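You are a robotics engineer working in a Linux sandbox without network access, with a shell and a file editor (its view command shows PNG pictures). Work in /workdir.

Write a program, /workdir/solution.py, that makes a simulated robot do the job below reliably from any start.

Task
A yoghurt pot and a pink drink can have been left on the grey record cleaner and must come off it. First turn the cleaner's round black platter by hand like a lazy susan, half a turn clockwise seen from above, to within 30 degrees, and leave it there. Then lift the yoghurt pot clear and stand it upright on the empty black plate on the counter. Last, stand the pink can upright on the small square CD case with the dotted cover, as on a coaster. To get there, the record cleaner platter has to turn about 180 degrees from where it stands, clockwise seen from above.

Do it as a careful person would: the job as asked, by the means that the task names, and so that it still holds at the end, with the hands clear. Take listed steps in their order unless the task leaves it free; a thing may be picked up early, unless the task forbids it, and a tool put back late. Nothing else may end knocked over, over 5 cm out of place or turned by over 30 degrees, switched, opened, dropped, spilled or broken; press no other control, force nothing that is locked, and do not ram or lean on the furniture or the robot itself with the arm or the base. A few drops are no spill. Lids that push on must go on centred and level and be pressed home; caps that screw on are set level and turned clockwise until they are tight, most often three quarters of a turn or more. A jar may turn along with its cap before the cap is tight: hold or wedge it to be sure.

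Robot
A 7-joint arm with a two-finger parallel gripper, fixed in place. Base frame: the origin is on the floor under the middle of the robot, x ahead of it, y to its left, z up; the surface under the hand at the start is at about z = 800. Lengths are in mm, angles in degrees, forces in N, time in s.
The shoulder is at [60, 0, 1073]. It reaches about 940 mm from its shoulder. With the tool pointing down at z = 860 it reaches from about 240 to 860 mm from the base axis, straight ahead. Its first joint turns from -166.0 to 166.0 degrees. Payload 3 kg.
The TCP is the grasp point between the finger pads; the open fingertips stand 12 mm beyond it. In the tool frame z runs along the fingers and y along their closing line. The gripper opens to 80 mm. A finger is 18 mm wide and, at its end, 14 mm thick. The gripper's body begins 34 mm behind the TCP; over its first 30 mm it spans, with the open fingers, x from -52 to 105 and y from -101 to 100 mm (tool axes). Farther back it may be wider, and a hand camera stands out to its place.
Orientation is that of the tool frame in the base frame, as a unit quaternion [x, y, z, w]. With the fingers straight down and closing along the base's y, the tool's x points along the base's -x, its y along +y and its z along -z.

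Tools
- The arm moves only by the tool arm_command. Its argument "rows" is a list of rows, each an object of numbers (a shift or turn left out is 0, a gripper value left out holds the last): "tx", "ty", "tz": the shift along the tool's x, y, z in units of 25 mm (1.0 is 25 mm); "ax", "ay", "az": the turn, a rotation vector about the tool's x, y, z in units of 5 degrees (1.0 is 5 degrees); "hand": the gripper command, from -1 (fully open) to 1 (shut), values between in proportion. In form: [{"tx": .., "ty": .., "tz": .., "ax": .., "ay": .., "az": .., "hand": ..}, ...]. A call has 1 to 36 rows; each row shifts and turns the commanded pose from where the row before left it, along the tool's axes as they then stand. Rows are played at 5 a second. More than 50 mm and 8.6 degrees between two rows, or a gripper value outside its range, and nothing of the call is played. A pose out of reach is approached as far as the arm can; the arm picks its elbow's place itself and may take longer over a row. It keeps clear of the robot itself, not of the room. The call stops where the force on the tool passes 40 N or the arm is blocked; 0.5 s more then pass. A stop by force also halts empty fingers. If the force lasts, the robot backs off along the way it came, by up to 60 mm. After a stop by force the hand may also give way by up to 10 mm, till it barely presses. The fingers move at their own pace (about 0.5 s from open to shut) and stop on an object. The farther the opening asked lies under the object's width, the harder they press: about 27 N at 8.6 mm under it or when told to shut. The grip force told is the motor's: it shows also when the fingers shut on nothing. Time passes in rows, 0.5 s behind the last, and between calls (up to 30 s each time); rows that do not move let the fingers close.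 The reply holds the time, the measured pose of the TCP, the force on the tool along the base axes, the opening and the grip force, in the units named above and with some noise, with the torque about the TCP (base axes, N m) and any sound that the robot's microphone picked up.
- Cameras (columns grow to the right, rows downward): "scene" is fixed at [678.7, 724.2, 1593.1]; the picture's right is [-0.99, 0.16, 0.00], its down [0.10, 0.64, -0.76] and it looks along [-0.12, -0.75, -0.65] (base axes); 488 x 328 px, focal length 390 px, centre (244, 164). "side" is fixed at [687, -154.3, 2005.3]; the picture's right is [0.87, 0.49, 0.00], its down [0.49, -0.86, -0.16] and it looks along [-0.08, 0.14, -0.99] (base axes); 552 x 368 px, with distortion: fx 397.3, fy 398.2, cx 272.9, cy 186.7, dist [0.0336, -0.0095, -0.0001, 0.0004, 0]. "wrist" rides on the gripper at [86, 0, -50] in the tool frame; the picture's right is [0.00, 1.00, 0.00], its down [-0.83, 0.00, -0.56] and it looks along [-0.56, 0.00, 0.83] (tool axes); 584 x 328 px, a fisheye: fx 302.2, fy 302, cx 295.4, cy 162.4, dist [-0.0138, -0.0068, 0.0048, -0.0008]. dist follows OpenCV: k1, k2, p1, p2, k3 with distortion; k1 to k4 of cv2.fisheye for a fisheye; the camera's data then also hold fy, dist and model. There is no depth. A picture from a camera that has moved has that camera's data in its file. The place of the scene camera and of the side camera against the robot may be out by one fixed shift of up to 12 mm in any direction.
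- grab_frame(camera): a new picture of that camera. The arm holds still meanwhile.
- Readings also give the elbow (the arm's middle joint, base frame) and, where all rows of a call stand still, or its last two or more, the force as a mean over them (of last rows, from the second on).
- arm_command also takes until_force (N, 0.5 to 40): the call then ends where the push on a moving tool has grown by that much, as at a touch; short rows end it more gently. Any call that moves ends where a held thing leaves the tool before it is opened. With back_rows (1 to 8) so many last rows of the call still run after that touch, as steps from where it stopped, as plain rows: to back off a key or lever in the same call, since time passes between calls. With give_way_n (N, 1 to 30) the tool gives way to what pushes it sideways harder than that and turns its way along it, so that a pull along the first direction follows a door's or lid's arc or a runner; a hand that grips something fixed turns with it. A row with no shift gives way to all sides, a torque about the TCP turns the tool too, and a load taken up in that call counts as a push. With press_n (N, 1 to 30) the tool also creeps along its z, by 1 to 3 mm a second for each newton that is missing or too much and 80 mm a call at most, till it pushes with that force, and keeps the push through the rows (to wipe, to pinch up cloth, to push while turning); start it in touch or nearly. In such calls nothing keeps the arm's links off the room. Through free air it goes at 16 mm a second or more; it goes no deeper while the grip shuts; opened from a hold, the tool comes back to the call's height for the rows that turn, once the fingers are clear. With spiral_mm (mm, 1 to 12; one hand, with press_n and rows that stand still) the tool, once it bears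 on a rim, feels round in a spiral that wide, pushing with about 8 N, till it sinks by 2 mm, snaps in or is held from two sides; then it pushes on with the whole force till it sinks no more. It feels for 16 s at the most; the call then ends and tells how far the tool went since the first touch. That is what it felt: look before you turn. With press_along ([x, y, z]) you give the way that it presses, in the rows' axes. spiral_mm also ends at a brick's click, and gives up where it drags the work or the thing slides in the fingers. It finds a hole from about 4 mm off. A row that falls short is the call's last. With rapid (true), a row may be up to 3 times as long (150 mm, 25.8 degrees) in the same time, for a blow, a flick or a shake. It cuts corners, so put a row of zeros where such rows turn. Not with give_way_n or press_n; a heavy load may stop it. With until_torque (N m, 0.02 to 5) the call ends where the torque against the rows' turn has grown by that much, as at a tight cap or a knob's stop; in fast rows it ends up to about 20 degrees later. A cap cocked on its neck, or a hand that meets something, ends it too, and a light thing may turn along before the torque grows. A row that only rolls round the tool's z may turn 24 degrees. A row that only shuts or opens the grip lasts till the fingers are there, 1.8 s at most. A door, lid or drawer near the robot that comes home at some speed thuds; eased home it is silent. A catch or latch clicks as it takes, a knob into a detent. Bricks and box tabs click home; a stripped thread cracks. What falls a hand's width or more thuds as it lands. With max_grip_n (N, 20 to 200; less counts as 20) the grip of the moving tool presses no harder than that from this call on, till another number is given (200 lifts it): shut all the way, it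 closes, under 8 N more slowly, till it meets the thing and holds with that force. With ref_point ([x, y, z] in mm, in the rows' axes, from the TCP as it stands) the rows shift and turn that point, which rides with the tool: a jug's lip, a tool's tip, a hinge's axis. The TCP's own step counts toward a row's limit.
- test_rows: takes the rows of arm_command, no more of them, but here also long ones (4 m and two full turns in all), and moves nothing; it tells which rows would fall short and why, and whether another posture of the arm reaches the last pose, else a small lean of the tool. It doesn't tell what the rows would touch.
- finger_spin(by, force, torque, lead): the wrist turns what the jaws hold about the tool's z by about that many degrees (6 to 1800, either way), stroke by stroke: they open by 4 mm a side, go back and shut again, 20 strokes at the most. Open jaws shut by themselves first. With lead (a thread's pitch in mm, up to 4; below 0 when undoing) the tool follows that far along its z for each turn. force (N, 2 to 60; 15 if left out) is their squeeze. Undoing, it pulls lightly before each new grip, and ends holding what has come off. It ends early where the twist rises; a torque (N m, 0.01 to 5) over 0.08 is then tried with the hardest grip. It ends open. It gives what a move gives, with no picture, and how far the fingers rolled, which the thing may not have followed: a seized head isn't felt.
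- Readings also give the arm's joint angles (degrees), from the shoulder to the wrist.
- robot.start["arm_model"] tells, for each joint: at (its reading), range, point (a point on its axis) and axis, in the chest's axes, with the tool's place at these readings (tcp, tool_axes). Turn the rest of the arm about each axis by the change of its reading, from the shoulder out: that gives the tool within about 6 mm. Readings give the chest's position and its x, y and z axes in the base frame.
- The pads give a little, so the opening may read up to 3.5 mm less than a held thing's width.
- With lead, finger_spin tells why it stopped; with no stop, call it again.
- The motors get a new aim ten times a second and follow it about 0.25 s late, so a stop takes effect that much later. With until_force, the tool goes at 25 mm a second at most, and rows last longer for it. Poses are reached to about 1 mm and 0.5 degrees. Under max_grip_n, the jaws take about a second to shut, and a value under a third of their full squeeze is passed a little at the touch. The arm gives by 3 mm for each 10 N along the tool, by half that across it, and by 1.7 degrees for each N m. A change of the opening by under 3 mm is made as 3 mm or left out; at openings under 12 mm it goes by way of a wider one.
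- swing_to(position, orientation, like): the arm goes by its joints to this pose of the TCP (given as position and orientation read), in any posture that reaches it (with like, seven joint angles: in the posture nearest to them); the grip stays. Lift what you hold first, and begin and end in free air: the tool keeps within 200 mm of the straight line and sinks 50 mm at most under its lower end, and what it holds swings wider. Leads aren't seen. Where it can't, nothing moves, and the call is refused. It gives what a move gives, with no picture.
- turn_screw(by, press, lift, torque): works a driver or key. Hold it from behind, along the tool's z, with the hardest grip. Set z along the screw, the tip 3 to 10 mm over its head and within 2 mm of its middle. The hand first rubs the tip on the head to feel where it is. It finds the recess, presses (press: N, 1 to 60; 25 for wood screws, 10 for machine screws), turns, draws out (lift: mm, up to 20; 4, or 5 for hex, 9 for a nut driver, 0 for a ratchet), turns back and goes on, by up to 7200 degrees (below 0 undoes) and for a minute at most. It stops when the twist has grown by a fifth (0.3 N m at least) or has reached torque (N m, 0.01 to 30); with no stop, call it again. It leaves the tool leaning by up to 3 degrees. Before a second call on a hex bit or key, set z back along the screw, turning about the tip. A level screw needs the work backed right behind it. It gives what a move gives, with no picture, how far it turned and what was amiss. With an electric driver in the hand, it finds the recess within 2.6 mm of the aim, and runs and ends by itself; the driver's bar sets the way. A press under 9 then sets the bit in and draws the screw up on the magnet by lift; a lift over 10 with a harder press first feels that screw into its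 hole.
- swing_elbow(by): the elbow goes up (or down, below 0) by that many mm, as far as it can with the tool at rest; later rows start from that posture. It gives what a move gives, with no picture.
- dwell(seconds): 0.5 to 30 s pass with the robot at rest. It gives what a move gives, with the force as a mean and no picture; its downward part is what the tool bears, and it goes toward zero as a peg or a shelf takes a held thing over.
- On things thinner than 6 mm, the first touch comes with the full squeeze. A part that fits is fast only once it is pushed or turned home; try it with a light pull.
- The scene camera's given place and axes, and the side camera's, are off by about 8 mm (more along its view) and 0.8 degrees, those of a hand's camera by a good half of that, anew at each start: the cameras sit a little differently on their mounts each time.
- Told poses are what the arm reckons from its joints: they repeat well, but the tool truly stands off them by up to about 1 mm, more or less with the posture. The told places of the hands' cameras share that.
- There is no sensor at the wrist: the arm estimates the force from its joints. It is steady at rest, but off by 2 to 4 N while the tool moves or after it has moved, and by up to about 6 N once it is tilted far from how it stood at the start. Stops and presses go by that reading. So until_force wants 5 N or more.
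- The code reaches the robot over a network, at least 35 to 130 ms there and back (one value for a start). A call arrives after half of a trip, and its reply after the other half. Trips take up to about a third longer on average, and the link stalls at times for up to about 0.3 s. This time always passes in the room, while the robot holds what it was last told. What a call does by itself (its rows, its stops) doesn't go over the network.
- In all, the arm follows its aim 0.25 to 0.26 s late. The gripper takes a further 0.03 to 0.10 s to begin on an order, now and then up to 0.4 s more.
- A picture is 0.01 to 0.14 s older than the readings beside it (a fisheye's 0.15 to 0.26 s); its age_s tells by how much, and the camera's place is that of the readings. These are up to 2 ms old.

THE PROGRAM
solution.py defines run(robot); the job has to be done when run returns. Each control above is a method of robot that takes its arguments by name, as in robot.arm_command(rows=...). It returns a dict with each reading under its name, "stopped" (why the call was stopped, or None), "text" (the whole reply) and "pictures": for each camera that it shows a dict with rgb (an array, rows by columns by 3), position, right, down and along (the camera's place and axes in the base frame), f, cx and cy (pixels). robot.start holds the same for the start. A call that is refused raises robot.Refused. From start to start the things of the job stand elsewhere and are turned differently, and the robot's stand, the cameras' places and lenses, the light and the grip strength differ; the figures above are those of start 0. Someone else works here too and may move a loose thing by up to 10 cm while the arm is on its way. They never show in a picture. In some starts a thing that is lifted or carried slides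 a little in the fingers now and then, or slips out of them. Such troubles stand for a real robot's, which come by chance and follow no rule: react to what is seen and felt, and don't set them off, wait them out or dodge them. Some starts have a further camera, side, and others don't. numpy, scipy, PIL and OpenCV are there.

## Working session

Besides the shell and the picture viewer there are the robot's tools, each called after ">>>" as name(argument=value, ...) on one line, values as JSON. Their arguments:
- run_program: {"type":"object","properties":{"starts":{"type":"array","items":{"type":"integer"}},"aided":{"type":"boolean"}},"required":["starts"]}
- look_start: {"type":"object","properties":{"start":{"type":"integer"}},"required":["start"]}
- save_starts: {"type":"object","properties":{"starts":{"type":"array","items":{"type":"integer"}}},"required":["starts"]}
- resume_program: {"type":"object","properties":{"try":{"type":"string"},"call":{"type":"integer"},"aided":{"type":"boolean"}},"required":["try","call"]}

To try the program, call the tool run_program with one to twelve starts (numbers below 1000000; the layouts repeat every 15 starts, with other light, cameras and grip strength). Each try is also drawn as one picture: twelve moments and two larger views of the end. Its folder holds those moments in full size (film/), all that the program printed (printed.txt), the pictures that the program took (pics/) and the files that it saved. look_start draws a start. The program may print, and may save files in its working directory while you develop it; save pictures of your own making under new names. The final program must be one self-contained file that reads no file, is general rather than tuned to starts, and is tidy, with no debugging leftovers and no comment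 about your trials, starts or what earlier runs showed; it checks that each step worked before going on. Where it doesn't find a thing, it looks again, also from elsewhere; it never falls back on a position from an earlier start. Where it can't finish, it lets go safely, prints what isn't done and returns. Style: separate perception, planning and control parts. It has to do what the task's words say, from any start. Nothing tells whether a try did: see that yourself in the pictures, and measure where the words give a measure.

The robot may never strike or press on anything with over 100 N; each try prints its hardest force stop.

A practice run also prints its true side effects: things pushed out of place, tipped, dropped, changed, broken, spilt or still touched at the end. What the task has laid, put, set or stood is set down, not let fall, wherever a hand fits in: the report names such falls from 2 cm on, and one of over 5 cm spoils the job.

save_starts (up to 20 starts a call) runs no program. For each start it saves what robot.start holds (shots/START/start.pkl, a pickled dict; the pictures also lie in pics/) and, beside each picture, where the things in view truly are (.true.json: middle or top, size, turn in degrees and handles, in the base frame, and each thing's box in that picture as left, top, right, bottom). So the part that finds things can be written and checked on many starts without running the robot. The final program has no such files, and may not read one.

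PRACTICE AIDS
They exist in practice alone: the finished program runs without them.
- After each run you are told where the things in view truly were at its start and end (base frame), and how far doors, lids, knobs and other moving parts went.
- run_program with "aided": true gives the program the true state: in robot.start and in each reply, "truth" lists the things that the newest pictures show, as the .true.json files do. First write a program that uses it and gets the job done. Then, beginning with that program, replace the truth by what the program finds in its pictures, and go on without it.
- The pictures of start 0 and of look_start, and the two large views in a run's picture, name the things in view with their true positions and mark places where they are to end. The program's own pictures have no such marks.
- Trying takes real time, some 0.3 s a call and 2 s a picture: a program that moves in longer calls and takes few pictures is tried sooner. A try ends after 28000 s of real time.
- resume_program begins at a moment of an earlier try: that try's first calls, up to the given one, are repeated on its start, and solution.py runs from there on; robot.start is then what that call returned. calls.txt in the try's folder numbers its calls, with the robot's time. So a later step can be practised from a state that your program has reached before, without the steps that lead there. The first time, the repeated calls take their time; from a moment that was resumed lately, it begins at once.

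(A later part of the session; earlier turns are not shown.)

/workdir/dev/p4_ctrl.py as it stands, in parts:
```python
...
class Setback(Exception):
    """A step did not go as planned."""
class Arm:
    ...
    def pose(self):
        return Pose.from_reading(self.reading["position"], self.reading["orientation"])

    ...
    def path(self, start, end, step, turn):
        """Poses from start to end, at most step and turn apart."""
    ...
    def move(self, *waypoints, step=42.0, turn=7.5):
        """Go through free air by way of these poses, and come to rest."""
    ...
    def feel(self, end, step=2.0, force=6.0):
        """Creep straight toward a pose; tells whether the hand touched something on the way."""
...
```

```bash
cd /workdir && cat dev/p2_perc.py
```

```text
# ----------------------------------------------------------------------------------------------
# Perception
#
# A picture is rectified onto the level plane in which a feature lies, and a model of the feature
# is slid over it. Pixels are three logarithms: brightness, red over green and blue over green.
# Their differences hardly depend on shade, exposure or colour cast.
# ----------------------------------------------------------------------------------------------

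class View:
    """A picture with its camera. hidden lists convex bodies (points) that block the sight."""

    def __init__(self, picture, hidden=()):
        self.rgb = np.asarray(picture["rgb"], np.float32)
        self.told_origin = np.array(picture["position"], float)
        self.told_axes = np.column_stack([picture[key] for key in ("right", "down", "along")])
        self.focal = np.array([picture["f"], picture.get("fy", picture["f"])])
        self.centre = np.array([picture["cx"], picture["cy"]]) - 0.5
        self.fisheye = picture.get("model") == "fisheye"
        self.dist = np.array(picture.get("dist", np.zeros(5)), float)
        self.hidden = hidden
        self.remount(np.zeros(6))

    def remount(self, error):
        """Allow for the camera's error on its mount: a shift and a turn, in its own axes."""
        self.origin = self.told_origin + self.told_axes @ error[:3]
        self.axes = self.told_axes @ Rotation.from_rotvec(error[3:], degrees=True).as_matrix()
        self.clear = np.zeros(self.rgb.shape[:2], np.float32)
        self.clear[3:-3, 3:-3] = 1.0
        for body in self.hidden:
            pixels = self.project(body)
            hull = cv2.convexHull(np.round(pixels[pixels[:, 0] > -9000]).astype(np.int32))
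            cv2.fillConvexPoly(self.clear, hull, 0.0)
            cv2.polylines(self.clear, [hull], True, 0.0, 9)
        return self

    def project(self, points):
        """Pixels of points; far outside the picture for those that the lens can't show."""
        x, y, z = np.moveaxis((points - self.origin) @ self.axes, -1, 0)
        k = self.dist
        aside = np.hypot(x, y) + 1e-9
        angle = np.arctan2(aside, z)
        if self.fisheye:
            gain = angle * np.polyval([k[3], k[2], k[1], k[0], 1.0], angle ** 2) / aside
            u, v = x * gain, y * gain
        else:
            x, y = x / np.maximum(z, aside / 2), y / np.maximum(z, aside / 2)
            square = x * x + y * y
            gain = np.polyval([k[4], k[1], k[0], 1.0], square)
            u = x * gain + 2 * k[2] * x * y + k[3] * (square + 2 * x * x)
            v = y * gain + 2 * k[3] * x * y + k[2] * (square + 2 * y * y)
        shown = angle < (1.5 if self.fisheye else 1.0)
        return np.where(shown[..., None], np.stack([u, v], -1) * self.focal + self.centre, -9999.0)

    def cast(self, points, z):
        """Where the sight lines through points meet the level z."""
        rays = points - self.origin
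        return self.origin + rays * ((z - self.origin[2]) / rays[..., 2:])

    def aim(self, z):
        """The point at level z in the middle of the picture."""
        return self.cast(self.origin + self.axes[:, 2], z)

    def pixel_size(self, point):
        return np.linalg.norm(point - self.origin) / self.focal[0]


class Plane:
    """A view rectified onto a square of a level plane."""

    def __init__(self, view, middle, half, cell):
        ticks = np.arange(-half, half + cell, cell)
        self.cell, self.corner = cell, middle[:2] - half
        grid = np.stack(np.meshgrid(ticks, ticks, [0.0]), axis=-1)[:, :, 0] + middle
        pixels = view.project(grid).astype(np.float32)
        blur = max(0.5, 0.4 * cell / view.pixel_size(middle))
        logs = np.log(cv2.GaussianBlur(view.rgb, (0, 0), blur) + 12.0)
        red, green, blue = np.moveaxis(logs, -1, 0)
        layers = np.dstack([logs.mean(axis=-1), red - green, blue - green, view.clear])
        self.layers = cv2.remap(layers, pixels, None, cv2.INTER_LINEAR)

    def sample(self, places, probes):
        """Pixel values at the probes of a model put at each place (x, y, yaw), and if in sight."""
        spot = ((places[:, :2] - self.corner) / self.cell).astype(np.float32)
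        turn = np.exp(1j * np.radians(places[:, 2:])).astype(np.complex64)
        offsets = turn * ((probes[:, 0] + 1j * probes[:, 1]) / self.cell).astype(np.complex64)
        values = cv2.remap(self.layers, spot[:, :1] + offsets.real, spot[:, 1:] + offsets.imag,
                           cv2.INTER_LINEAR)
        return values[..., :3], values[..., 3] > 0.99


@dataclass(frozen=True)
class Outline:
    """A model that is an edge; evidence rates the steps in pixel values across it, outward."""
    points: np.ndarray
    normals: np.ndarray
    evidence: object
    least_seen: float = 0.4
    widest_gap: float = 12.0

    @classmethod
    def circle(cls, radius, evidence, count=60, **options):
        normals = toward(np.arange(count) * 360.0 / count)[:, :2]
        return cls(normals * radius, normals, evidence, **options)

    @property
    def size(self):
        return np.linalg.norm(self.points, axis=1).max() + self.widest_gap

    def score(self, plane, places, gap):
        gap = min(gap, self.widest_gap)
        inner, inner_seen = plane.sample(places, self.points - self.normals * gap)
        outer, outer_seen = plane.sample(places, self.points + self.normals * gap)
        seen = inner_seen & outer_seen
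        votes = np.tanh(self.evidence(*np.moveaxis(outer - inner, -1, 0))) * seen
        return votes.sum(axis=1) / np.maximum(seen.sum(axis=1), self.least_seen * len(self.points))


@dataclass(frozen=True)
class Pattern:
    """A model that is a set of coloured spots; it scores by correlation."""
    points: np.ndarray
    values: np.ndarray
    least_seen: float = 0.5

    @classmethod
    def of(cls, spots):
        return cls(np.array([point for point, _ in spots], float),
                   np.array([value for _, value in spots], np.float32))

    @property
    def size(self):
        return np.linalg.norm(self.points, axis=1).max()

    def score(self, plane, places, gap):
        found, seen = plane.sample(places, self.points)
        weight = np.array([0.6, 1.0, 1.0], np.float32)
        wanted, seen = self.values * weight, seen.astype(np.float32)
        found = found * weight * seen[..., None]
        count = seen.sum(axis=1) + 1e-6
        found_sum, wanted_sum = np.einsum("npc->nc", found), seen @ wanted
        joint = np.einsum("npc,pc->n", found, wanted) - (found_sum * wanted_sum).sum(1) / count
        found_spread = np.einsum("npc,npc->n", found, found) - (found_sum ** 2).sum(1) / count
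        wanted_spread = seen @ (wanted ** 2).sum(1) - (wanted_sum ** 2).sum(1) / count
        noise = 0.001 * len(wanted)
        correlation = joint / np.sqrt((found_spread + noise) * (wanted_spread + noise))
        return correlation * np.minimum(1.0, count / (self.least_seen * len(wanted)))


def best_place(model, plane, places, gap):
    scores = np.concatenate([model.score(plane, places[first:first + 8000], gap)
                             for first in range(0, len(places), 8000)])
    return places[np.argmax(scores)], float(scores.max())


def grid_about(place, half, step, yaws=(0.0,)):
    ticks = np.arange(-(half // step), half // step + 1) * step
    return np.stack(np.meshgrid(ticks, ticks, yaws), axis=-1).reshape(-1, 3) + place


def fit(view, model, near, within, step, yaw_step=0.0):
    """Slide, and with a yaw_step turn, a model about near and at its level, coarse to fine.

    Returns the best position, its yaw and a score of at most 1.
    """
    plane = Plane(view, near, within + model.size, step / 2)
    yaws = np.arange(0.0, 360.0, yaw_step) if yaw_step else (0.0,)
    place, _ = best_place(model, plane, grid_about(at_height(near, 0), within, step, yaws), step)
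    pixel = view.pixel_size(at_height(place, near[2]))
    plane = Plane(view, at_height(place, near[2]), model.size + 4 * step, max(0.4, pixel * 0.7))
    while step > 0.3:
        step, yaw_step = step / 2, yaw_step / 2
        yaws = np.unique(np.arange(-2, 3) * yaw_step)
        places = grid_about(place, 2.5 * step, step, yaws)
        place, _ = best_place(model, plane, places, max(step, 1.3 * pixel))
    score = float(model.score(plane, place[None], max(2.0, 2.2 * pixel))[0])
    return at_height(place, near[2]), place[2], score


PLATTER_RIM = Outline.circle(        # black against grey
    PLATTER_RADIUS, lambda light, red, blue: np.minimum(light / 0.22, 3 - abs(red - blue) / 0.1))
PLATE_RIM = Outline.circle(          # black against wood
    PLATE_RADIUS, lambda light, red, blue: (red - blue) / 0.25 + np.clip(light, -0.1, 0.3))
LID_RING = Outline.circle(           # the white middle of the pot's lid against its purple border
    30.4, lambda light, red, blue: np.minimum(blue / 0.2, -light / 0.25), 48, widest_gap=2.4)
CAN_LID = Outline.circle(            # bare metal against the pink shoulder
    27.5, lambda light, red, blue: (red - 0.7 * abs(blue)) / 0.12, 48, widest_gap=3.5)


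def cover_pattern():
    """The CD case's cover: rows of red, yellow and white dots under a pale title, on orange."""
    colours = {".": (0, 0, 0), "r": (-0.11, 0.06, 0.25), "y": (0.13, -0.23, -0.19),
               "w": (0.34, -0.31, 0.14), "title": (0.12, -0.1, 0.05)}
    spots = [((x, 43), colours["title"]) for x in (-44, -29, 0, 22, 44)]
    spots += [((x, y), colours["."]) for x in (-46, -15, 15, 46) for y in (27, -56)]
    spots += [((x, y), colours["."]) for x in (-61, 61) for y in (12, -15, -42)]
    for y, row in zip((12, -6, -24, -42), ("rryry", "r.ywr", ".rrr.", "yywrr")):
        for x, dot in zip((-46, -23, 0, 23, 46), row):
            spots += [((x + dx, y + dy), colours[dot]) for dx, dy in ((0, 5), (-5, -3), (5, -3))]
    return Pattern.of(spots)


def deck_pattern():
    """The cleaner's top about the platter: two coloured buttons, a display and a white disc."""
    grey, wood = (0, 0, 0), (0, 0.3, -0.35)
    spots = [((-170, -160), (0.1, -0.3, 0.4)), ((-170, -240), (0, 0.5, 0))] * 2
    spots += [((-124, y), (-0.9, 0, 0.1)) for y in (-185, -215, -245)]
    spots += [((-88, -248), (0.7, 0, -0.05))]
    spots += [((x, y), grey) for x in (-185, -100, 0, 100, 150) for y in (-150, 150) if x or y < 0]
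    spots += [((-150, y), grey) for y in (-250, -215, -180, -100, 100)]
    spots += [((x, y), grey) for x in (-95, -30, 50, 140) for y in (-195, -175)]
    spots += [((x, -330), wood) for x in (-150, 0, 120)]
    return Pattern.of(spots)


COVER, DECK = cover_pattern(), deck_pattern()


def silhouette(view, top, profile, evidence, **options):
    """The outline that a round thing shows on the plane of its top; profile: (radius, depth)."""
    circle = toward(np.arange(0.0, 360.0, 4.0))
    body = np.vstack([top + circle * radius - UP * depth for radius, depth in profile])
    flat = (view.cast(body, top[2]) - top)[:, :2].astype(np.float32)
    hull = cv2.convexHull(flat)[:, 0] @ [1, 1j]
    hull = np.append(hull, hull[0])
    way = np.r_[0.0, np.cumsum(np.abs(np.diff(hull)))]
    points = np.interp(np.linspace(0, way[-1], 120, endpoint=False), way, hull)
    normals = -1j * (np.roll(points, -1) - np.roll(points, 1))
    normals /= np.abs(normals)
    return Outline(np.c_[points.real, points.imag], np.c_[normals.real, normals.imag], evidence,
                   **options)


@dataclass(frozen=True)
class Sighting:
    """Where a thing was seen. A belief of 1 or more means that it is the thing."""
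    position: np.ndarray
    belief: float
    yaw: float = 0.0


def sight_pot(view, near, within):
    """The foot of the pot, if it stands upright on near's level."""
    top, _, ring = fit(view, LID_RING, near + UP * POT.height, within, 2.4)
    return Sighting(top - UP * POT.height, ring / 0.6)


def sight_can(view, near, within):
    """The foot of the can, if it stands upright on near's level."""
    top, _, pink = fit(view, CAN_LID, near + UP * CAN.height, within, 3.0)
    outline = silhouette(view, top, ((27.5, 0.5), (CAN.radius, 14), (CAN.radius, 106)),
                         lambda light, red, blue: np.hypot(light / 0.6, red / 0.25), widest_gap=2.0)
    top, _, edge = fit(view, outline, top, 6.0, 1.5)
    return Sighting(top - UP * CAN.height, min(pink / 0.2, edge / 0.6))


def sight_plate(view, near, within):
    """The middle of the plate's well."""
    rim, _, score = fit(view, PLATE_RIM, at_height(near, PLATE_RIM_Z), within, 8.0)
    return Sighting(at_height(rim, PLATE_WELL_Z), score / 0.6)


def sight_case(view, near, within):
    """The middle of the CD case's cover."""
    middle, yaw, score = fit(view, COVER, at_height(near, CASE_Z), within, 6.0, 10.0)
    return Sighting(middle, score / 0.72, yaw)


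def sight_cleaner(view, near, within):
    """The middle of the platter's top, with the yaw of the housing."""
    pivot, _, _ = fit(view, PLATTER_RIM, at_height(near, PLATTER_Z), within, 8.0)
    outline = silhouette(view, pivot, ((PLATTER_RADIUS, 0), (PLATTER_RADIUS, 18)),
                         PLATTER_RIM.evidence)
    pivot, _, rim = fit(view, outline, pivot, 20.0, 4.0)
    plane = Plane(view, at_height(pivot, DECK_Z + 3), DECK.size + 5, 3.0)
    place, deck = best_place(DECK, plane, grid_about(at_height(pivot, 0), 0, 1, range(360)), 0.0)
    return Sighting(pivot, min(rim / 0.45, deck / 0.6), place[2])


def match_views(views):
    """Features that two views share: the views' indices and the sight lines in camera axes."""
    level, cell, found = COUNTER_Z + 30.0, 1.3, []
    detector = cv2.SIFT_create(1500, contrastThreshold=0.015, enable_precise_upscale=True)
    for view in views:
        plane = Plane(view, view.aim(level), 520.0, cell)
        grey = np.clip(255 * (np.exp(plane.layers[..., 0]) / 267) ** 0.7, 0, 255).astype(np.uint8)
        mask = cv2.erode((plane.layers[..., 3] > 0.99).astype(np.uint8), np.ones((9, 9)))
        keys, descriptors = detector.detectAndCompute(grey, mask)
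        points = [at_height(plane.corner + np.array(key.pt) * cell, level) for key in keys]
        rays = (np.reshape(points, (-1, 3)) - view.origin) @ view.axes
        found.append((rays / np.linalg.norm(rays, axis=1, keepdims=True), descriptors))
    matches = []
    for i, j in itertools.combinations(range(len(views)), 2):
        (rays_i, marks_i), (rays_j, marks_j) = found[i], found[j]
        apart = np.linalg.norm(views[i].origin - views[j].origin)
        if apart > 40 and min(len(rays_i), len(rays_j)) > 2:
            matches += [(i, j, *rays_i[best.queryIdx], *rays_j[best.trainIdx])
                        for best, second in cv2.BFMatcher().knnMatch(marks_i, marks_j, k=2)
                        if best.distance < 0.75 * second.distance]
    return np.reshape(matches, (-1, 8))


def mount_error(views):
    """The hand camera's error on its mount: the one that makes matching sight lines meet.

    Returns it with the number of matches that agree.
    """
    matches = match_views(views)
    first, second = matches[:, :2].T.astype(int)
    told_origins = np.array([view.told_origin for view in views])
    told_axes = np.array([view.told_axes for view in views])

    def meetings(error):
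        origins = told_origins + told_axes @ error[:3]
        axes = told_axes @ Rotation.from_rotvec(error[3:], degrees=True).as_matrix()
        a = np.einsum("nij,nj->ni", axes[first], matches[:, 2:5])
        b = np.einsum("nij,nj->ni", axes[second], matches[:, 5:8])
        across, base = np.cross(a, b), origins[second] - origins[first]
        sine = np.linalg.norm(across, axis=1) + 1e-9
        far_a = (np.cross(base, b) * across).sum(axis=1) / sine ** 2
        far_b = (np.cross(base, a) * across).sum(axis=1) / sine ** 2
        miss = (base * across).sum(axis=1) / sine / np.hypot(far_a, far_b) * views[0].focal[0]
        return miss, origins[first, 2] + a[:, 2] * far_a, sine

    error = np.zeros(6)
    miss, height, sine = meetings(error)
    sound = (abs(miss) < 15) & (abs(height - DECK_Z) < 170) & (sine > 0.08)
    likely = np.array([20.0, 20.0, 20.0, 2.0, 2.0, 2.0])
    for tolerance in (4.0, 1.0, 0.4):
        error = least_squares(lambda e: np.r_[meetings(e)[0][sound], e / likely], error,
                              loss="cauchy", f_scale=tolerance).x
    return error, int((abs(meetings(error)[0][sound]) < 1.0).sum())
```

```bash
cd /workdir && cat dev/p3_plan.py dev/p4_ctrl.py
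```

```text
# ----------------------------------------------------------------------------------------------
# Planning
# ----------------------------------------------------------------------------------------------

CONTACT_RADIUS = 124.0      # where the shut fingertips bear on the platter
STROKE_STEP = 5.0


@dataclass(frozen=True)
class Stroke:
    """The poses of one drag of the platter, with the fingertips just on it."""
    poses: list
    turn: float             # clockwise
    gap: float              # least clearance on the way


def contact_pose(reach, cleaner, angle, style):
    """The fingertips on the platter, angle clockwise from the point nearest to the robot."""
    follow, twist, lean_out, lean_back = style
    ahead = reach.bearing(cleaner.pivot)
    outward = ahead + 180.0 - angle
    heading = ahead + 180.0 - follow * angle + twist
    pose = Pose(np.zeros(3), heading, toward(ahead) * lean_out + toward(heading) * lean_back)
    tips = pose.to_base([[x, y, FINGERTIP] for x in (-9, 9) for y in (-12, 12)])
    touching = at_height(tips.mean(axis=0), tips[:, 2].min())
    return pose.shifted(cleaner.pivot + toward(outward) * CONTACT_RADIUS - touching)


def plan_strokes(reach, cleaner, riders, turn, margin=14.0):
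    """Strokes toward a clockwise turn, the best first; riders are obstacles that turn along."""
    sense = 1.0 if turn > 0 else -1.0
    angles = sense * np.arange(-100.0, 101.0, 10.0)
    steps_wanted = int(np.ceil(abs(turn) / 10.0))
    fingers = np.vstack(finger_points(0.0))
    hand = np.vstack([HAND_BODY[HAND_BODY[:, 2] > -130], fingers])
    found = []
    for style in itertools.product((1.0, 0.7), (-20, 0, 20), (0, 10, 18), (0, 12)):
        poses = [contact_pose(reach, cleaner, angle, style) for angle in angles]
        points = np.array([pose.to_base(hand) for pose in poses])
        body = points[:, :-len(fingers)]
        fixed = clearance(body, cleaner.obstacles() + [cleaner.platter()])
        fixed[[reach.spare(pose) < 15 for pose in poses]] = -np.inf
        for first in range(len(angles) - 1):
            gap, last = np.inf, first
            for index in range(first, min(len(angles), first + steps_wanted + 1)):
                undo = yaw_matrix(angles[index] - angles[first])
                among_riders = (points[index] - cleaner.pivot) @ undo.T + cleaner.pivot
                here = min(fixed[index], clearance(among_riders, riders) if riders else np.inf)
                if here < margin:
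                    break
                gap, last = min(gap, here), index
            if last > first:
                extent = min(10.0 * (last - first), abs(turn))
                merit = extent + 2 * min(gap, 30.0) - 0.1 * np.abs(style[1:]).sum()
                found.append((merit, style, angles[first], extent, gap))
    for _, style, begin, extent, gap in sorted(found, reverse=True):
        path = begin + sense * extent * eased(int(extent / STROKE_STEP) + 5, with_start=True)
        yield Stroke([contact_pose(reach, cleaner, a, style) for a in path], sense * extent, gap)


def eased(count, with_start=False):
    """Shares of a way for count steps that begin and end slowly."""
    ramp = np.arange(count) + 0.5
    pace = np.minimum(np.minimum(ramp, ramp[::-1]), 3.0)
    shares = np.cumsum(pace) / pace.sum()
    return np.r_[0.0, shares] if with_start else shares


def viewpoint(reach, target, roll, tip, distance):
    """A pose whose camera looks at target from that distance, drawn in as far as reach demands."""
    pose = reach.tipped(target, roll, tip)
    pose = pose.shifted(-pose.axes @ (CAMERA_AT + CAMERA_ALONG * distance))
    direction, radius, *rest = reach.polar(pose)
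    radii = sorted(np.arange(260.0, 900.0, 5.0), key=lambda r: abs(r - radius))
    poses = (reach.pose(direction, r, *rest) for r in radii)
    return next((pose for pose in poses if reach.spare(pose) > 25), pose)


@dataclass(frozen=True)
class Hold:
    """How an upright item sits in the hand."""
    item: Item
    tip: float

    def pose(self, reach, foot, roll):
        """The hand's pose with the item's foot at foot."""
        pose = reach.tipped(foot + UP * (self.item.height - self.item.hold_depth), roll, self.tip)
        return pose.shifted(-pose.axes[:, 2] * PAD)

    def foot(self, pose):
        return pose.to_base([0, 0, PAD]) - UP * (self.item.height - self.item.hold_depth)


ROLLS = np.arange(-195.0, 106.0, 15.0)
APPROACH = 55.0             # the last part of the way to an item, along the fingers


def rate_station(reach, pose, obstacles):
    """How good a pose is for taking or leaving an item; -inf where it is unsafe or too far."""
    spare = reach.spare(pose)
    if spare < 8:
        return -np.inf
    hand = pose.to_base(np.vstack([HAND_BODY, *finger_points(OPEN_WIDTH)]))
    way = np.vstack([hand - pose.axes[:, 2] * back for back in (0, APPROACH / 2, APPROACH)])
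    gap = clearance(way, obstacles)
    return 2 * min(gap, 22.0) + 0.5 * min(spare, 40.0) if gap > 3 else -np.inf


def plan_set_down(reach, hold, goal, obstacles, roll_now):
    """The best (merit, pose) for standing the held item on goal, or as near as reach allows."""
    inward = -toward(reach.bearing(goal))
    for short in (0.0, 5.0, 10.0, 16.0, 22.0, 28.0):
        poses = [hold.pose(reach, goal + inward * short, roll) for roll in ROLLS]
        merits = [rate_station(reach, pose, obstacles) - 0.05 * abs(roll - roll_now) - 2 * short
                  for pose, roll in zip(poses, ROLLS)]
        if np.isfinite(max(merits)):
            return max(merits), poses[int(np.argmax(merits))]
    return -np.inf, None


def plan_grasps(reach, item, foot, goal, obstacles):
    """(Hold, pose) pairs that take the item at foot and can bring it to goal, the best first."""
    found = []
    for rank, tip in enumerate(item.tips):
        hold = Hold(item, tip)
        natural_roll = -180.0 if tip > 0 else 0.0
        onward, _ = plan_set_down(reach, hold, goal, obstacles, natural_roll)
        for roll in ROLLS:
            pose = hold.pose(reach, foot, roll)
            merit = rate_station(reach, pose, obstacles) + onward
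            if np.isfinite(merit):
                found.append((merit - 3 * rank - 0.1 * abs(roll - natural_roll), hold, pose))
    return [(hold, pose) for _, hold, pose in sorted(found, key=lambda entry: -entry[0])]


def travel_height(reach, start, end, obstacles, hold=None, margin=25.0):
    """The least height of the TCP at which the hand and its load get from start to end."""
    hand = np.vstack([HAND_BODY, *finger_points(OPEN_WIDTH)])
    z = max(start.position[2], end.position[2])
    way = reach.between(start.with_height(z), end.with_height(z), np.linspace(0, 1, 25))
    points = np.vstack([pose.to_base(hand) for pose in way])
    if hold:
        points = np.vstack([points] + [item_points(hold.item, hold.foot(pose)) for pose in way])
    for rise in np.arange(0.0, 300.0, 10.0):
        if clearance(points + UP * rise, obstacles) >= margin:
            return z + rise
    return None


# ----------------------------------------------------------------------------------------------
# Control
# ----------------------------------------------------------------------------------------------

class Setback(Exception):
    """A step did not go as planned."""


class Arm:
    """Moves the hand along poses and keeps the newest readings."""
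    ROWS_PER_CALL = 36

    def __init__(self, robot):
        self.robot = robot
        self.reading = robot.start
        shoulder = np.add(robot.start["chest position"], robot.start["arm_model"]["point"][1])
        self.reach = Reach(shoulder)
        self.hand = -1.0

    @property
    def pose(self):
        return Pose.from_reading(self.reading["position"], self.reading["orientation"])

    @property
    def roll(self):
        return self.reach.polar(self.pose)[3]

    @property
    def width(self):
        return self.reading["grip_width"]

    def rows(self, poses):
        rows, last = [], self.pose
        for pose in poses:
            shift = (pose.position - last.position) @ last.axes / 25.0
            turn = Rotation.from_matrix(last.axes.T @ pose.axes).as_rotvec(degrees=True) / 5.0
            values = [*shift.tolist(), *turn.tolist(), self.hand]
            rows.append(dict(zip(("tx", "ty", "tz", "ax", "ay", "az", "hand"), values)))
            last = pose
        return rows

    def play(self, poses, **options):
        """Run through the poses, one a row; returns why the arm stopped early, or None."""
        rows = self.rows(poses)
        for first in range(0, len(rows), self.ROWS_PER_CALL):
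            self.reading = self.robot.arm_command(rows=rows[first:first + self.ROWS_PER_CALL],
                                                  **options)
            if self.reading["stopped"]:
                return self.reading["stopped"]
        return None

    def path(self, start, end, step, turn):
        """Poses from start to end, at most step and turn apart."""
        probes = self.reach.between(start, end, np.linspace(0, 1, 9))
        rate = max(max(np.linalg.norm(b.position - a.position) / step,
                       np.degrees(Rotation.from_matrix(a.axes.T @ b.axes).magnitude()) / turn)
                   for a, b in zip(probes, probes[1:]))
        if rate < 0.005:
            return [end]
        return self.reach.between(start, end, eased(int(np.ceil(rate * 8)) + 3))

    def move(self, *waypoints, step=42.0, turn=7.5):
        """Go through free air by way of these poses, and come to rest."""
        poses = []
        for start, end in zip((self.pose,) + waypoints, waypoints):
            poses += self.path(start, end, step, turn)
        stopped = self.play(poses + poses[-1:])
        if stopped:
            raise Setback(f"the arm was stopped ({stopped})")
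        if np.linalg.norm(self.pose.position - poses[-1].position) > 8:
            raise Setback("the arm did not get to where it was sent")

    def feel(self, end, step=2.0, force=6.0):
        """Creep straight toward a pose; tells whether the hand touched something on the way."""
        start = self.pose.position
        count = max(1, int(np.ceil(np.linalg.norm(end.position - start) / step)))
        way = [replace(end, position=start + (end.position - start) * share)
               for share in np.arange(1, count + 1) / count]
        stopped = self.play(way, until_force=force)
        if stopped and "as much as was asked" not in stopped:
            raise Setback(f"the arm was stopped ({stopped})")
        return bool(stopped)

    def touch_down(self, end, expected_z):
        """Sink toward a pose till something bears; a touch well above expected_z is tried twice."""
        touched_at = np.inf
        while self.feel(end):
            z = self.pose.position[2]
            if z < expected_z + 2.0 or z > touched_at - 1.0:
                return True
            touched_at = z
        return False

    def grip(self, width):
        self.hand = float(np.clip(1.0 - 2.0 * width / OPEN_WIDTH, -1.0, 1.0))
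        self.reading = self.robot.arm_command(rows=[{"hand": self.hand}] * 3)


class Eyes:
    """Takes pictures, and allows for the hand camera's error on its mount."""

    def __init__(self, robot, arm):
        self.robot, self.arm = robot, arm
        self.mount_error = np.zeros(6)
        self.fixed_cameras = [name for name in robot.start["pictures"] if name != "wrist"]

    def hand_view(self, picture, hold=None):
        pose = self.arm.pose
        hidden = [pose.to_base(finger) for finger in finger_points(self.arm.width)]
        if hold:
            hidden.append(item_points(hold.item, hold.foot(pose)))
        return View(picture, hidden).remount(self.mount_error)

    def at_start(self):
        pictures = self.robot.start["pictures"]
        return [self.hand_view(pictures["wrist"])] + [View(pictures[c]) for c in self.fixed_cameras]

    def look(self, hold=None):
        return self.hand_view(self.robot.grab_frame(camera="wrist")["pictures"]["wrist"], hold)

    def from_afar(self):
        """New views of the fixed cameras, one by one; they place things only roughly."""
        for name in self.fixed_cameras:
            yield View(self.robot.grab_frame(camera=name)["pictures"][name])

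    def calibrate(self, views):
        """Find the mount's error from these views and correct them; tells whether that worked."""
        error, agreeing = mount_error(views)
        if agreeing < 60:
            return False
        self.mount_error = error
        for view in views:
            view.remount(error)
        return True
```

```bash
cd /workdir && cat dev/p5_job.py dev/harness.py build.sh
```

```text
# ----------------------------------------------------------------------------------------------
# The job
# ----------------------------------------------------------------------------------------------

HALF_TURN = 180.0
NEARBY = 140.0              # how far from its last place a thing is looked for first
SIGHT_ITEM = {POT: sight_pot, CAN: sight_can}
SIGHT_GOAL = {POT: sight_plate, CAN: sight_case}
GOAL_NAME = {POT: "black plate", CAN: "CD case"}
GOAL_PLAY = {POT: 35.0, CAN: 30.0}      # how far off the goal's middle an item stands wholly on it


def best_sighting(sight, views, near, within):
    """The most believable sighting in these views, or None."""
    sightings = [sight(view, near, within) for view in views]
    return max((s for s in sightings if s.belief >= 1), key=lambda s: s.belief, default=None)


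def turn_between(before, after, expected):
    """How far the platter went clockwise, by the riders' offsets from its middle.

    A rider may have been moved by someone, so riders are trusted where they agree with each other,
    and otherwise the one that is nearest to what the hand did.
    """
    def turn(old, new):
        return wrap(bearing(old) - bearing(new), expected)

    kept = [item for item in before if item in after
            and abs(span(before[item]) - span(after[item])) < 8]
    if len(kept) == 2:
        old, new = before[CAN] - before[POT], after[CAN] - after[POT]
        together = turn(old, new)
        if all(span(yaw_matrix(-together) @ before[item] - after[item]) < 10 for item in kept):
            return together
    turns = [turn(before[item], after[item]) for item in kept if span(before[item]) > 25]
    return min(turns, key=lambda angle: abs(angle - expected), default=expected)


class Job:
    def __init__(self, robot):
        self.robot = robot
        self.arm = Arm(robot)
        self.reach = self.arm.reach
        self.eyes = Eyes(robot, self.arm)
        self.cleaner = None
        self.feet = {}          # where each item stands
        self.goals = {}         # where each item is to stand
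        self.hold = None
        self.turned = 0.0

    # Getting about

    def obstacles(self, but=None):
        around = [Prism(at_height(self.reach.shoulder, COUNTER_Z), 2000.0)]
        if self.cleaner:
            around += self.cleaner.obstacles() + [self.cleaner.platter()]
        return around + [standing(item, foot) for item, foot in self.feet.items() if item != but]

    def go(self, end):
        """Bring the hand to a pose: up, across above everything, and down."""
        start = self.arm.pose
        clutter = Prism(at_height(self.reach.shoulder, DECK_Z), 2000.0)
        z = travel_height(self.reach, start, end, self.obstacles() + [clutter], self.hold)
        if z is None:
            raise Setback("there is no clear way for the hand")
        pace = {"step": 32.0, "turn": 6.0} if self.hold else {}
        self.arm.move(start.with_height(z), end.with_height(z), end, **pace)

    def view_of(self, target, roll, tip, distance):
        self.go(viewpoint(self.reach, target, roll, tip, distance))
        return self.eyes.look(self.hold)

    def sweep(self, middle, offsets):
        """Views over the counter, from high up and in these directions from middle."""
        for offset in offsets:
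            self.go(self.reach.pose(middle + offset, 480.0, 1240.0, lean_out=-10.0))
            yield self.eyes.look()

    # Finding things

    def search(self, sight, near, what):
        """Look for a thing all over the counter: with the fixed cameras, then with the hand's."""
        middle = self.reach.bearing(near)
        for view in itertools.chain(self.eyes.from_afar(), self.sweep(middle, (0, 40, -40, -75))):
            found = best_sighting(sight, [view], near, 700.0)
            if found:
                return found
        raise Setback(f"the {what} was not found")

    def survey(self):
        """Find the cleaner, calibrate the hand's camera and find the two goals."""
        views = self.eyes.at_start()
        found = (best_sighting(sight_cleaner, views, self.reach.shoulder, 1000.0)
                 or self.search(sight_cleaner, self.arm.pose.position, "record cleaner"))
        self.cleaner = cleaner = Cleaner(found.position, found.yaw)
        hand_views = [views[0]]
        rounds = [[(cleaner.point(-280, -80, COUNTER_Z), 0, 12, 520),
                   (cleaner.point(-60, 0, DECK_Z), -60, 8, 400),
                   (cleaner.point(-120, 60, DECK_Z), -120, 18, 400),
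                   (cleaner.point(-100, -430, COUNTER_Z), -180, 34, 470),
                   (cleaner.pivot, -180, 34, 360)],
                  [(cleaner.point(-120, -160, DECK_Z), -180, 40, 280),
                   (cleaner.point(-120, -160, DECK_Z), -90, 10, 300),
                   (cleaner.point(-120, 0, DECK_Z), 0, 0, 330),
                   (cleaner.pivot, -170, 30, 340)]]
        for stations in rounds:
            hand_views += [self.view_of(*station) for station in stations]
            if self.eyes.calibrate(hand_views):
                break
        else:
            raise Setback("the hand's camera could not be calibrated")
        self.note_platter(hand_views[-1], refit=True)
        for item, near in ((POT, cleaner.point(-300, -100, 0)), (CAN, cleaner.point(0, -500, 0))):
            found = (best_sighting(SIGHT_GOAL[item], hand_views[1:], near, 330.0)
                     or self.search(SIGHT_GOAL[item], near, GOAL_NAME[item]))
            self.goals[item] = found.position

    def note_platter(self, view, refit=False):
        """Update the cleaner's and the items' places from a view; returns the items it shows."""
        found = best_sighting(sight_cleaner, [view], self.cleaner.pivot, NEARBY)
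        if found and (refit or span(found.position - self.cleaner.pivot) > 15):
            self.cleaner = Cleaner(found.position, found.yaw)
        seen = []
        for item in (POT, CAN):
            found = best_sighting(SIGHT_ITEM[item], [view], self.cleaner.pivot, PLATTER_RADIUS)
            if found:
                self.feet[item] = found.position
                seen.append(item)
        return seen

    def riders(self):
        """Look at the platter till both items are seen; returns their offsets from its middle."""
        seen = []
        side = 75.0 if self.arm.roll > 0 else -90.0
        for roll, tip in ((side, 14), (-180, 34), (-side * 0.8, 14)):
            seen += self.note_platter(self.view_of(self.cleaner.pivot, roll, tip, 360.0))
            if len(set(seen)) == 2:
                break
        return {item: self.feet[item] - self.cleaner.pivot for item in seen}

    # Turning the platter

    def turn_platter(self):
        self.arm.grip(0.0)
        before = self.riders()
        for _ in range(10):
            if abs(HALF_TURN - self.turned) <= 8:
                break
            riders = [standing(item, foot) for item, foot in self.feet.items()]
            stroke = next(plan_strokes(self.reach, self.cleaner, riders, HALF_TURN - self.turned),
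                          None)
            if stroke is None:
                break
            driven = self.drag(stroke)
            after = self.riders()
            self.turned += turn_between(before, after, driven)
            before = after
        self.arm.grip(OPEN_WIDTH)
        if abs(HALF_TURN - self.turned) > 22:
            raise Setback(f"the platter has turned by {self.turned:.0f} degrees")

    def drag(self, stroke):
        """Press the fingertips on the platter and draw it along; returns the hand's turn."""
        first = stroke.poses[0]
        self.go(first.shifted(UP * 230))
        self.arm.move(first.shifted(UP * 12))
        if not self.arm.touch_down(first.shifted(-UP * 8), first.position[2]):
            raise Setback("the fingers did not meet the platter")
        level = UP * (self.arm.pose.position[2] - first.position[2])
        self.arm.play([pose.shifted(level) for pose in [first] + stroke.poses], press_n=8.0)
        pivot = self.cleaner.pivot
        driven = bearing(first.position - pivot) - bearing(self.arm.pose.position - pivot)
        self.arm.move(self.arm.pose.shifted(UP * 15), step=8.0)
        return wrap(driven, stroke.turn / 2)

    # Moving an item

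    def pick(self, item):
        foot = self.feet[item]
        grasps = plan_grasps(self.reach, item, foot, self.goals[item], self.obstacles(but=item))
        if not grasps:
            raise Setback(f"the {item.name} can't be reached")
        hold, pose = grasps[0]
        roll = self.reach.polar(pose)[3]
        self.go(pose.shifted(UP * 70 - pose.axes[:, 2] * APPROACH))
        for _ in range(2):
            found = best_sighting(SIGHT_ITEM[item], [self.eyes.look()], foot, NEARBY)
            if not found:
                raise Setback(f"the {item.name} is not where it was")
            self.feet[item] = found.position
            if span(found.position - foot) > 8:
                raise Setback(f"the {item.name} has been moved")
            pose = hold.pose(self.reach, found.position, roll)
            self.arm.move(pose.shifted(-pose.axes[:, 2] * APPROACH))
        if self.arm.feel(pose, step=5.0, force=8.0):
            raise Setback(f"the fingers met something on the way to the {item.name}")
        self.arm.grip(0.0)
        if abs(self.arm.width - item.hold_width) > 9:
            raise Setback(f"the fingers did not get the {item.name}")
        self.hold = hold
        del self.feet[item]
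        self.arm.move(self.arm.pose.shifted(UP * 25), step=10.0)

    def put(self):
        hold, item = self.hold, self.hold.item
        for back, rise in ((130.0, 130.0), (90.0, 70.0)) if hold.tip > 20 else ((0, 130), (0, 40)):
            _, pose = plan_set_down(self.reach, hold, self.goals[item], self.obstacles(),
                                    self.arm.roll)
            target = pose.shifted(UP * rise - toward(pose.heading) * back)
            if rise > 100:
                self.go(target)
            else:
                self.arm.move(target, step=25.0)
            found = best_sighting(SIGHT_GOAL[item], [self.eyes.look(hold)], self.goals[item], NEARBY)
            if found:
                self.goals[item] = found.position
        _, pose = plan_set_down(self.reach, hold, self.goals[item], self.obstacles(), self.arm.roll)
        self.arm.move(pose.shifted(UP * 40), pose.shifted(UP * 25), step=25.0)
        self.eyes.look(hold)
        if not self.arm.touch_down(pose.shifted(-UP * 6), pose.position[2]):
            raise Setback("no touch")
        self.feet[item] = at_height(hold.foot(self.arm.pose), self.goals[item][2])
        self.arm.grip(OPEN_WIDTH)
        self.hold = None
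        self.arm.move(self.arm.pose.shifted(-pose.axes[:, 2] * APPROACH), step=15.0)
        self.arm.move(self.arm.pose.shifted(UP * 90))
        view = self.eyes.look()
        best_sighting(SIGHT_ITEM[item], [view], self.feet[item], NEARBY)
        best_sighting(SIGHT_GOAL[item], [view], self.goals[item], NEARBY)


def run(robot):
    job = Job(robot)
    try:
        job.survey()
        job.turn_platter()
        for item in (POT, CAN):
            for _ in range(3):
                try:
                    job.pick(item)
                    break
                except Setback as setback:
                    print(setback)
            job.put()
    except Setback as setback:
        print(setback)


# ---- development harness ----
import pickle, traceback
_run, _best = run, best_sighting
_LOG, _T = [], {}
_NAMES = {'sight_pot': 'yoghurt pot', 'sight_can': 'drink can', 'sight_plate': 'side plate', 'sight_case': 'compact disc case', 'sight_cleaner': 'record cleaner platter'}
_out = open('trace.txt', 'w')
def _p(*a): print(*a, file=_out, flush=True)
def _truth(rep):
    for t in rep.get('truth') or []:
        old = _T.get(t['name'])
        if old and t['name'] in _NAMES.values() and (np.abs(np.subtract(old['centre'], t['centre'])).max() > 2 or abs(old.get('tilt', 0) - t.get('tilt', 0)) > 2):
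            _p('      TRUE', t['name'], old['centre'], '->', t['centre'], 'tilt', t.get('tilt'))
        if old and 'platter' in t['name'] and abs(old['now'] - t['now']) > .5: _p('      TRUE platter', t['now'])
        _T[t['name']] = t
def best_sighting(sight, views, near, within):
    ss = [sight(v, near, within) for v in views]; t = _T.get(_NAMES.get(sight.__name__))
    _p('   ', sight.__name__, ' | '.join(f"{s.belief:.2f} {np.round(s.position).tolist()}" + (f" err {np.round((s.position - t['centre'])[:2], 1).tolist()}" if t else '') for s in ss))
    return max((s for s in ss if s.belief >= 1), key=lambda s: s.belief, default=None)
class _Spy:
    def __init__(s, r):
        s.r, s.start, s.Refused, s.last, s.n = r, r.start, r.Refused, r.start, 0; _truth(r.start); _LOG.append(dict(r.start))
    def __getattr__(s, name):
        def call(**kw):
            rep = getattr(s.r, name)(**kw); s.n += 1
            if name == 'grab_frame':
                _p(s.n, 'look', kw['camera']); _truth(rep)
                _LOG.append({**rep, **{k: s.last[k] for k in ('position', 'orientation', 'grip_width')}, 'call': s.n, 'known': dict(_T)})
            elif 'time' in rep:
                s.last = rep
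                _p(s.n, name[:3], len(kw.get('rows', [])), {k: v for k, v in kw.items() if k != 'rows'} or '', 't', rep['time'], rep['position'], 'F', rep['force'], 'w', rep['grip_width'], 'q', np.round(rep['joint angles']).astype(int).tolist(), (rep['stopped'] or '').replace('the force on the tool changed by as much as was asked','TOUCH').split('; the commanded')[0][:150], [l for l in rep['text'].split('\n') if 'sound' in l or 'heard' in l] or '')
            return rep
        return call
_tb, _me = turn_between, mount_error
def turn_between(b, a, e):
    r = _tb(b, a, e); _p('    turn', round(e, 1), '->', round(r, 1)); return r
def mount_error(v):
    r = _me(v); _p('    mount', np.round(r[0], 2), r[1]); return r
def run(robot):
    try: _run(_Spy(robot))
    finally: pickle.dump(_LOG, open('log.pkl', 'wb'))
cd /workdir; cat dev/p0_head.py dev/p1_geom.py dev/p2_perc.py dev/p3_plan.py dev/p4_ctrl.py dev/p5_job.py > solution.py
[ "$1" = dev ] && cat dev/harness.py >> solution.py
python3 -c "import runpy; runpy.run_path('solution.py')"
```

```bash
cd /workdir && python3 - <<'E'
import re
p='dev/p4_ctrl.py'; s=open(p).read()
old=s[s.index("    def move(self, *waypoints"):s.index("    def feel(self")]
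new='''    def move(self, *waypoints, step=42.0, turn=7.5):
        """Go through free air by way of these poses, and come to rest."""
        end = waypoints[-1]
        for play in (2.0, 4.0, 8.0):
            poses = []
            for first, last in zip((self.pose,) + waypoints, waypoints):
                poses += self.path(first, last, step, turn)
            stopped = self.play(poses + [end])
            if stopped:
                raise Setback(f"the arm was stopped ({stopped})")
            if np.linalg.norm(self.pose.position - end.position) < play:
                return
            waypoints = (end,)
        raise Setback("the arm did not get to where it was sent")

'''
s=s.replace(old,new); open(p,'w').write(s)
E
bash build.sh dev; cat runs/006_start9/printed.txt; ls runs/006_start9
```

```text
the arm did not get to where it was sent
calls.txt
film
film.png
log.pkl
pics
printed.txt
solution.py
trace.txt
```

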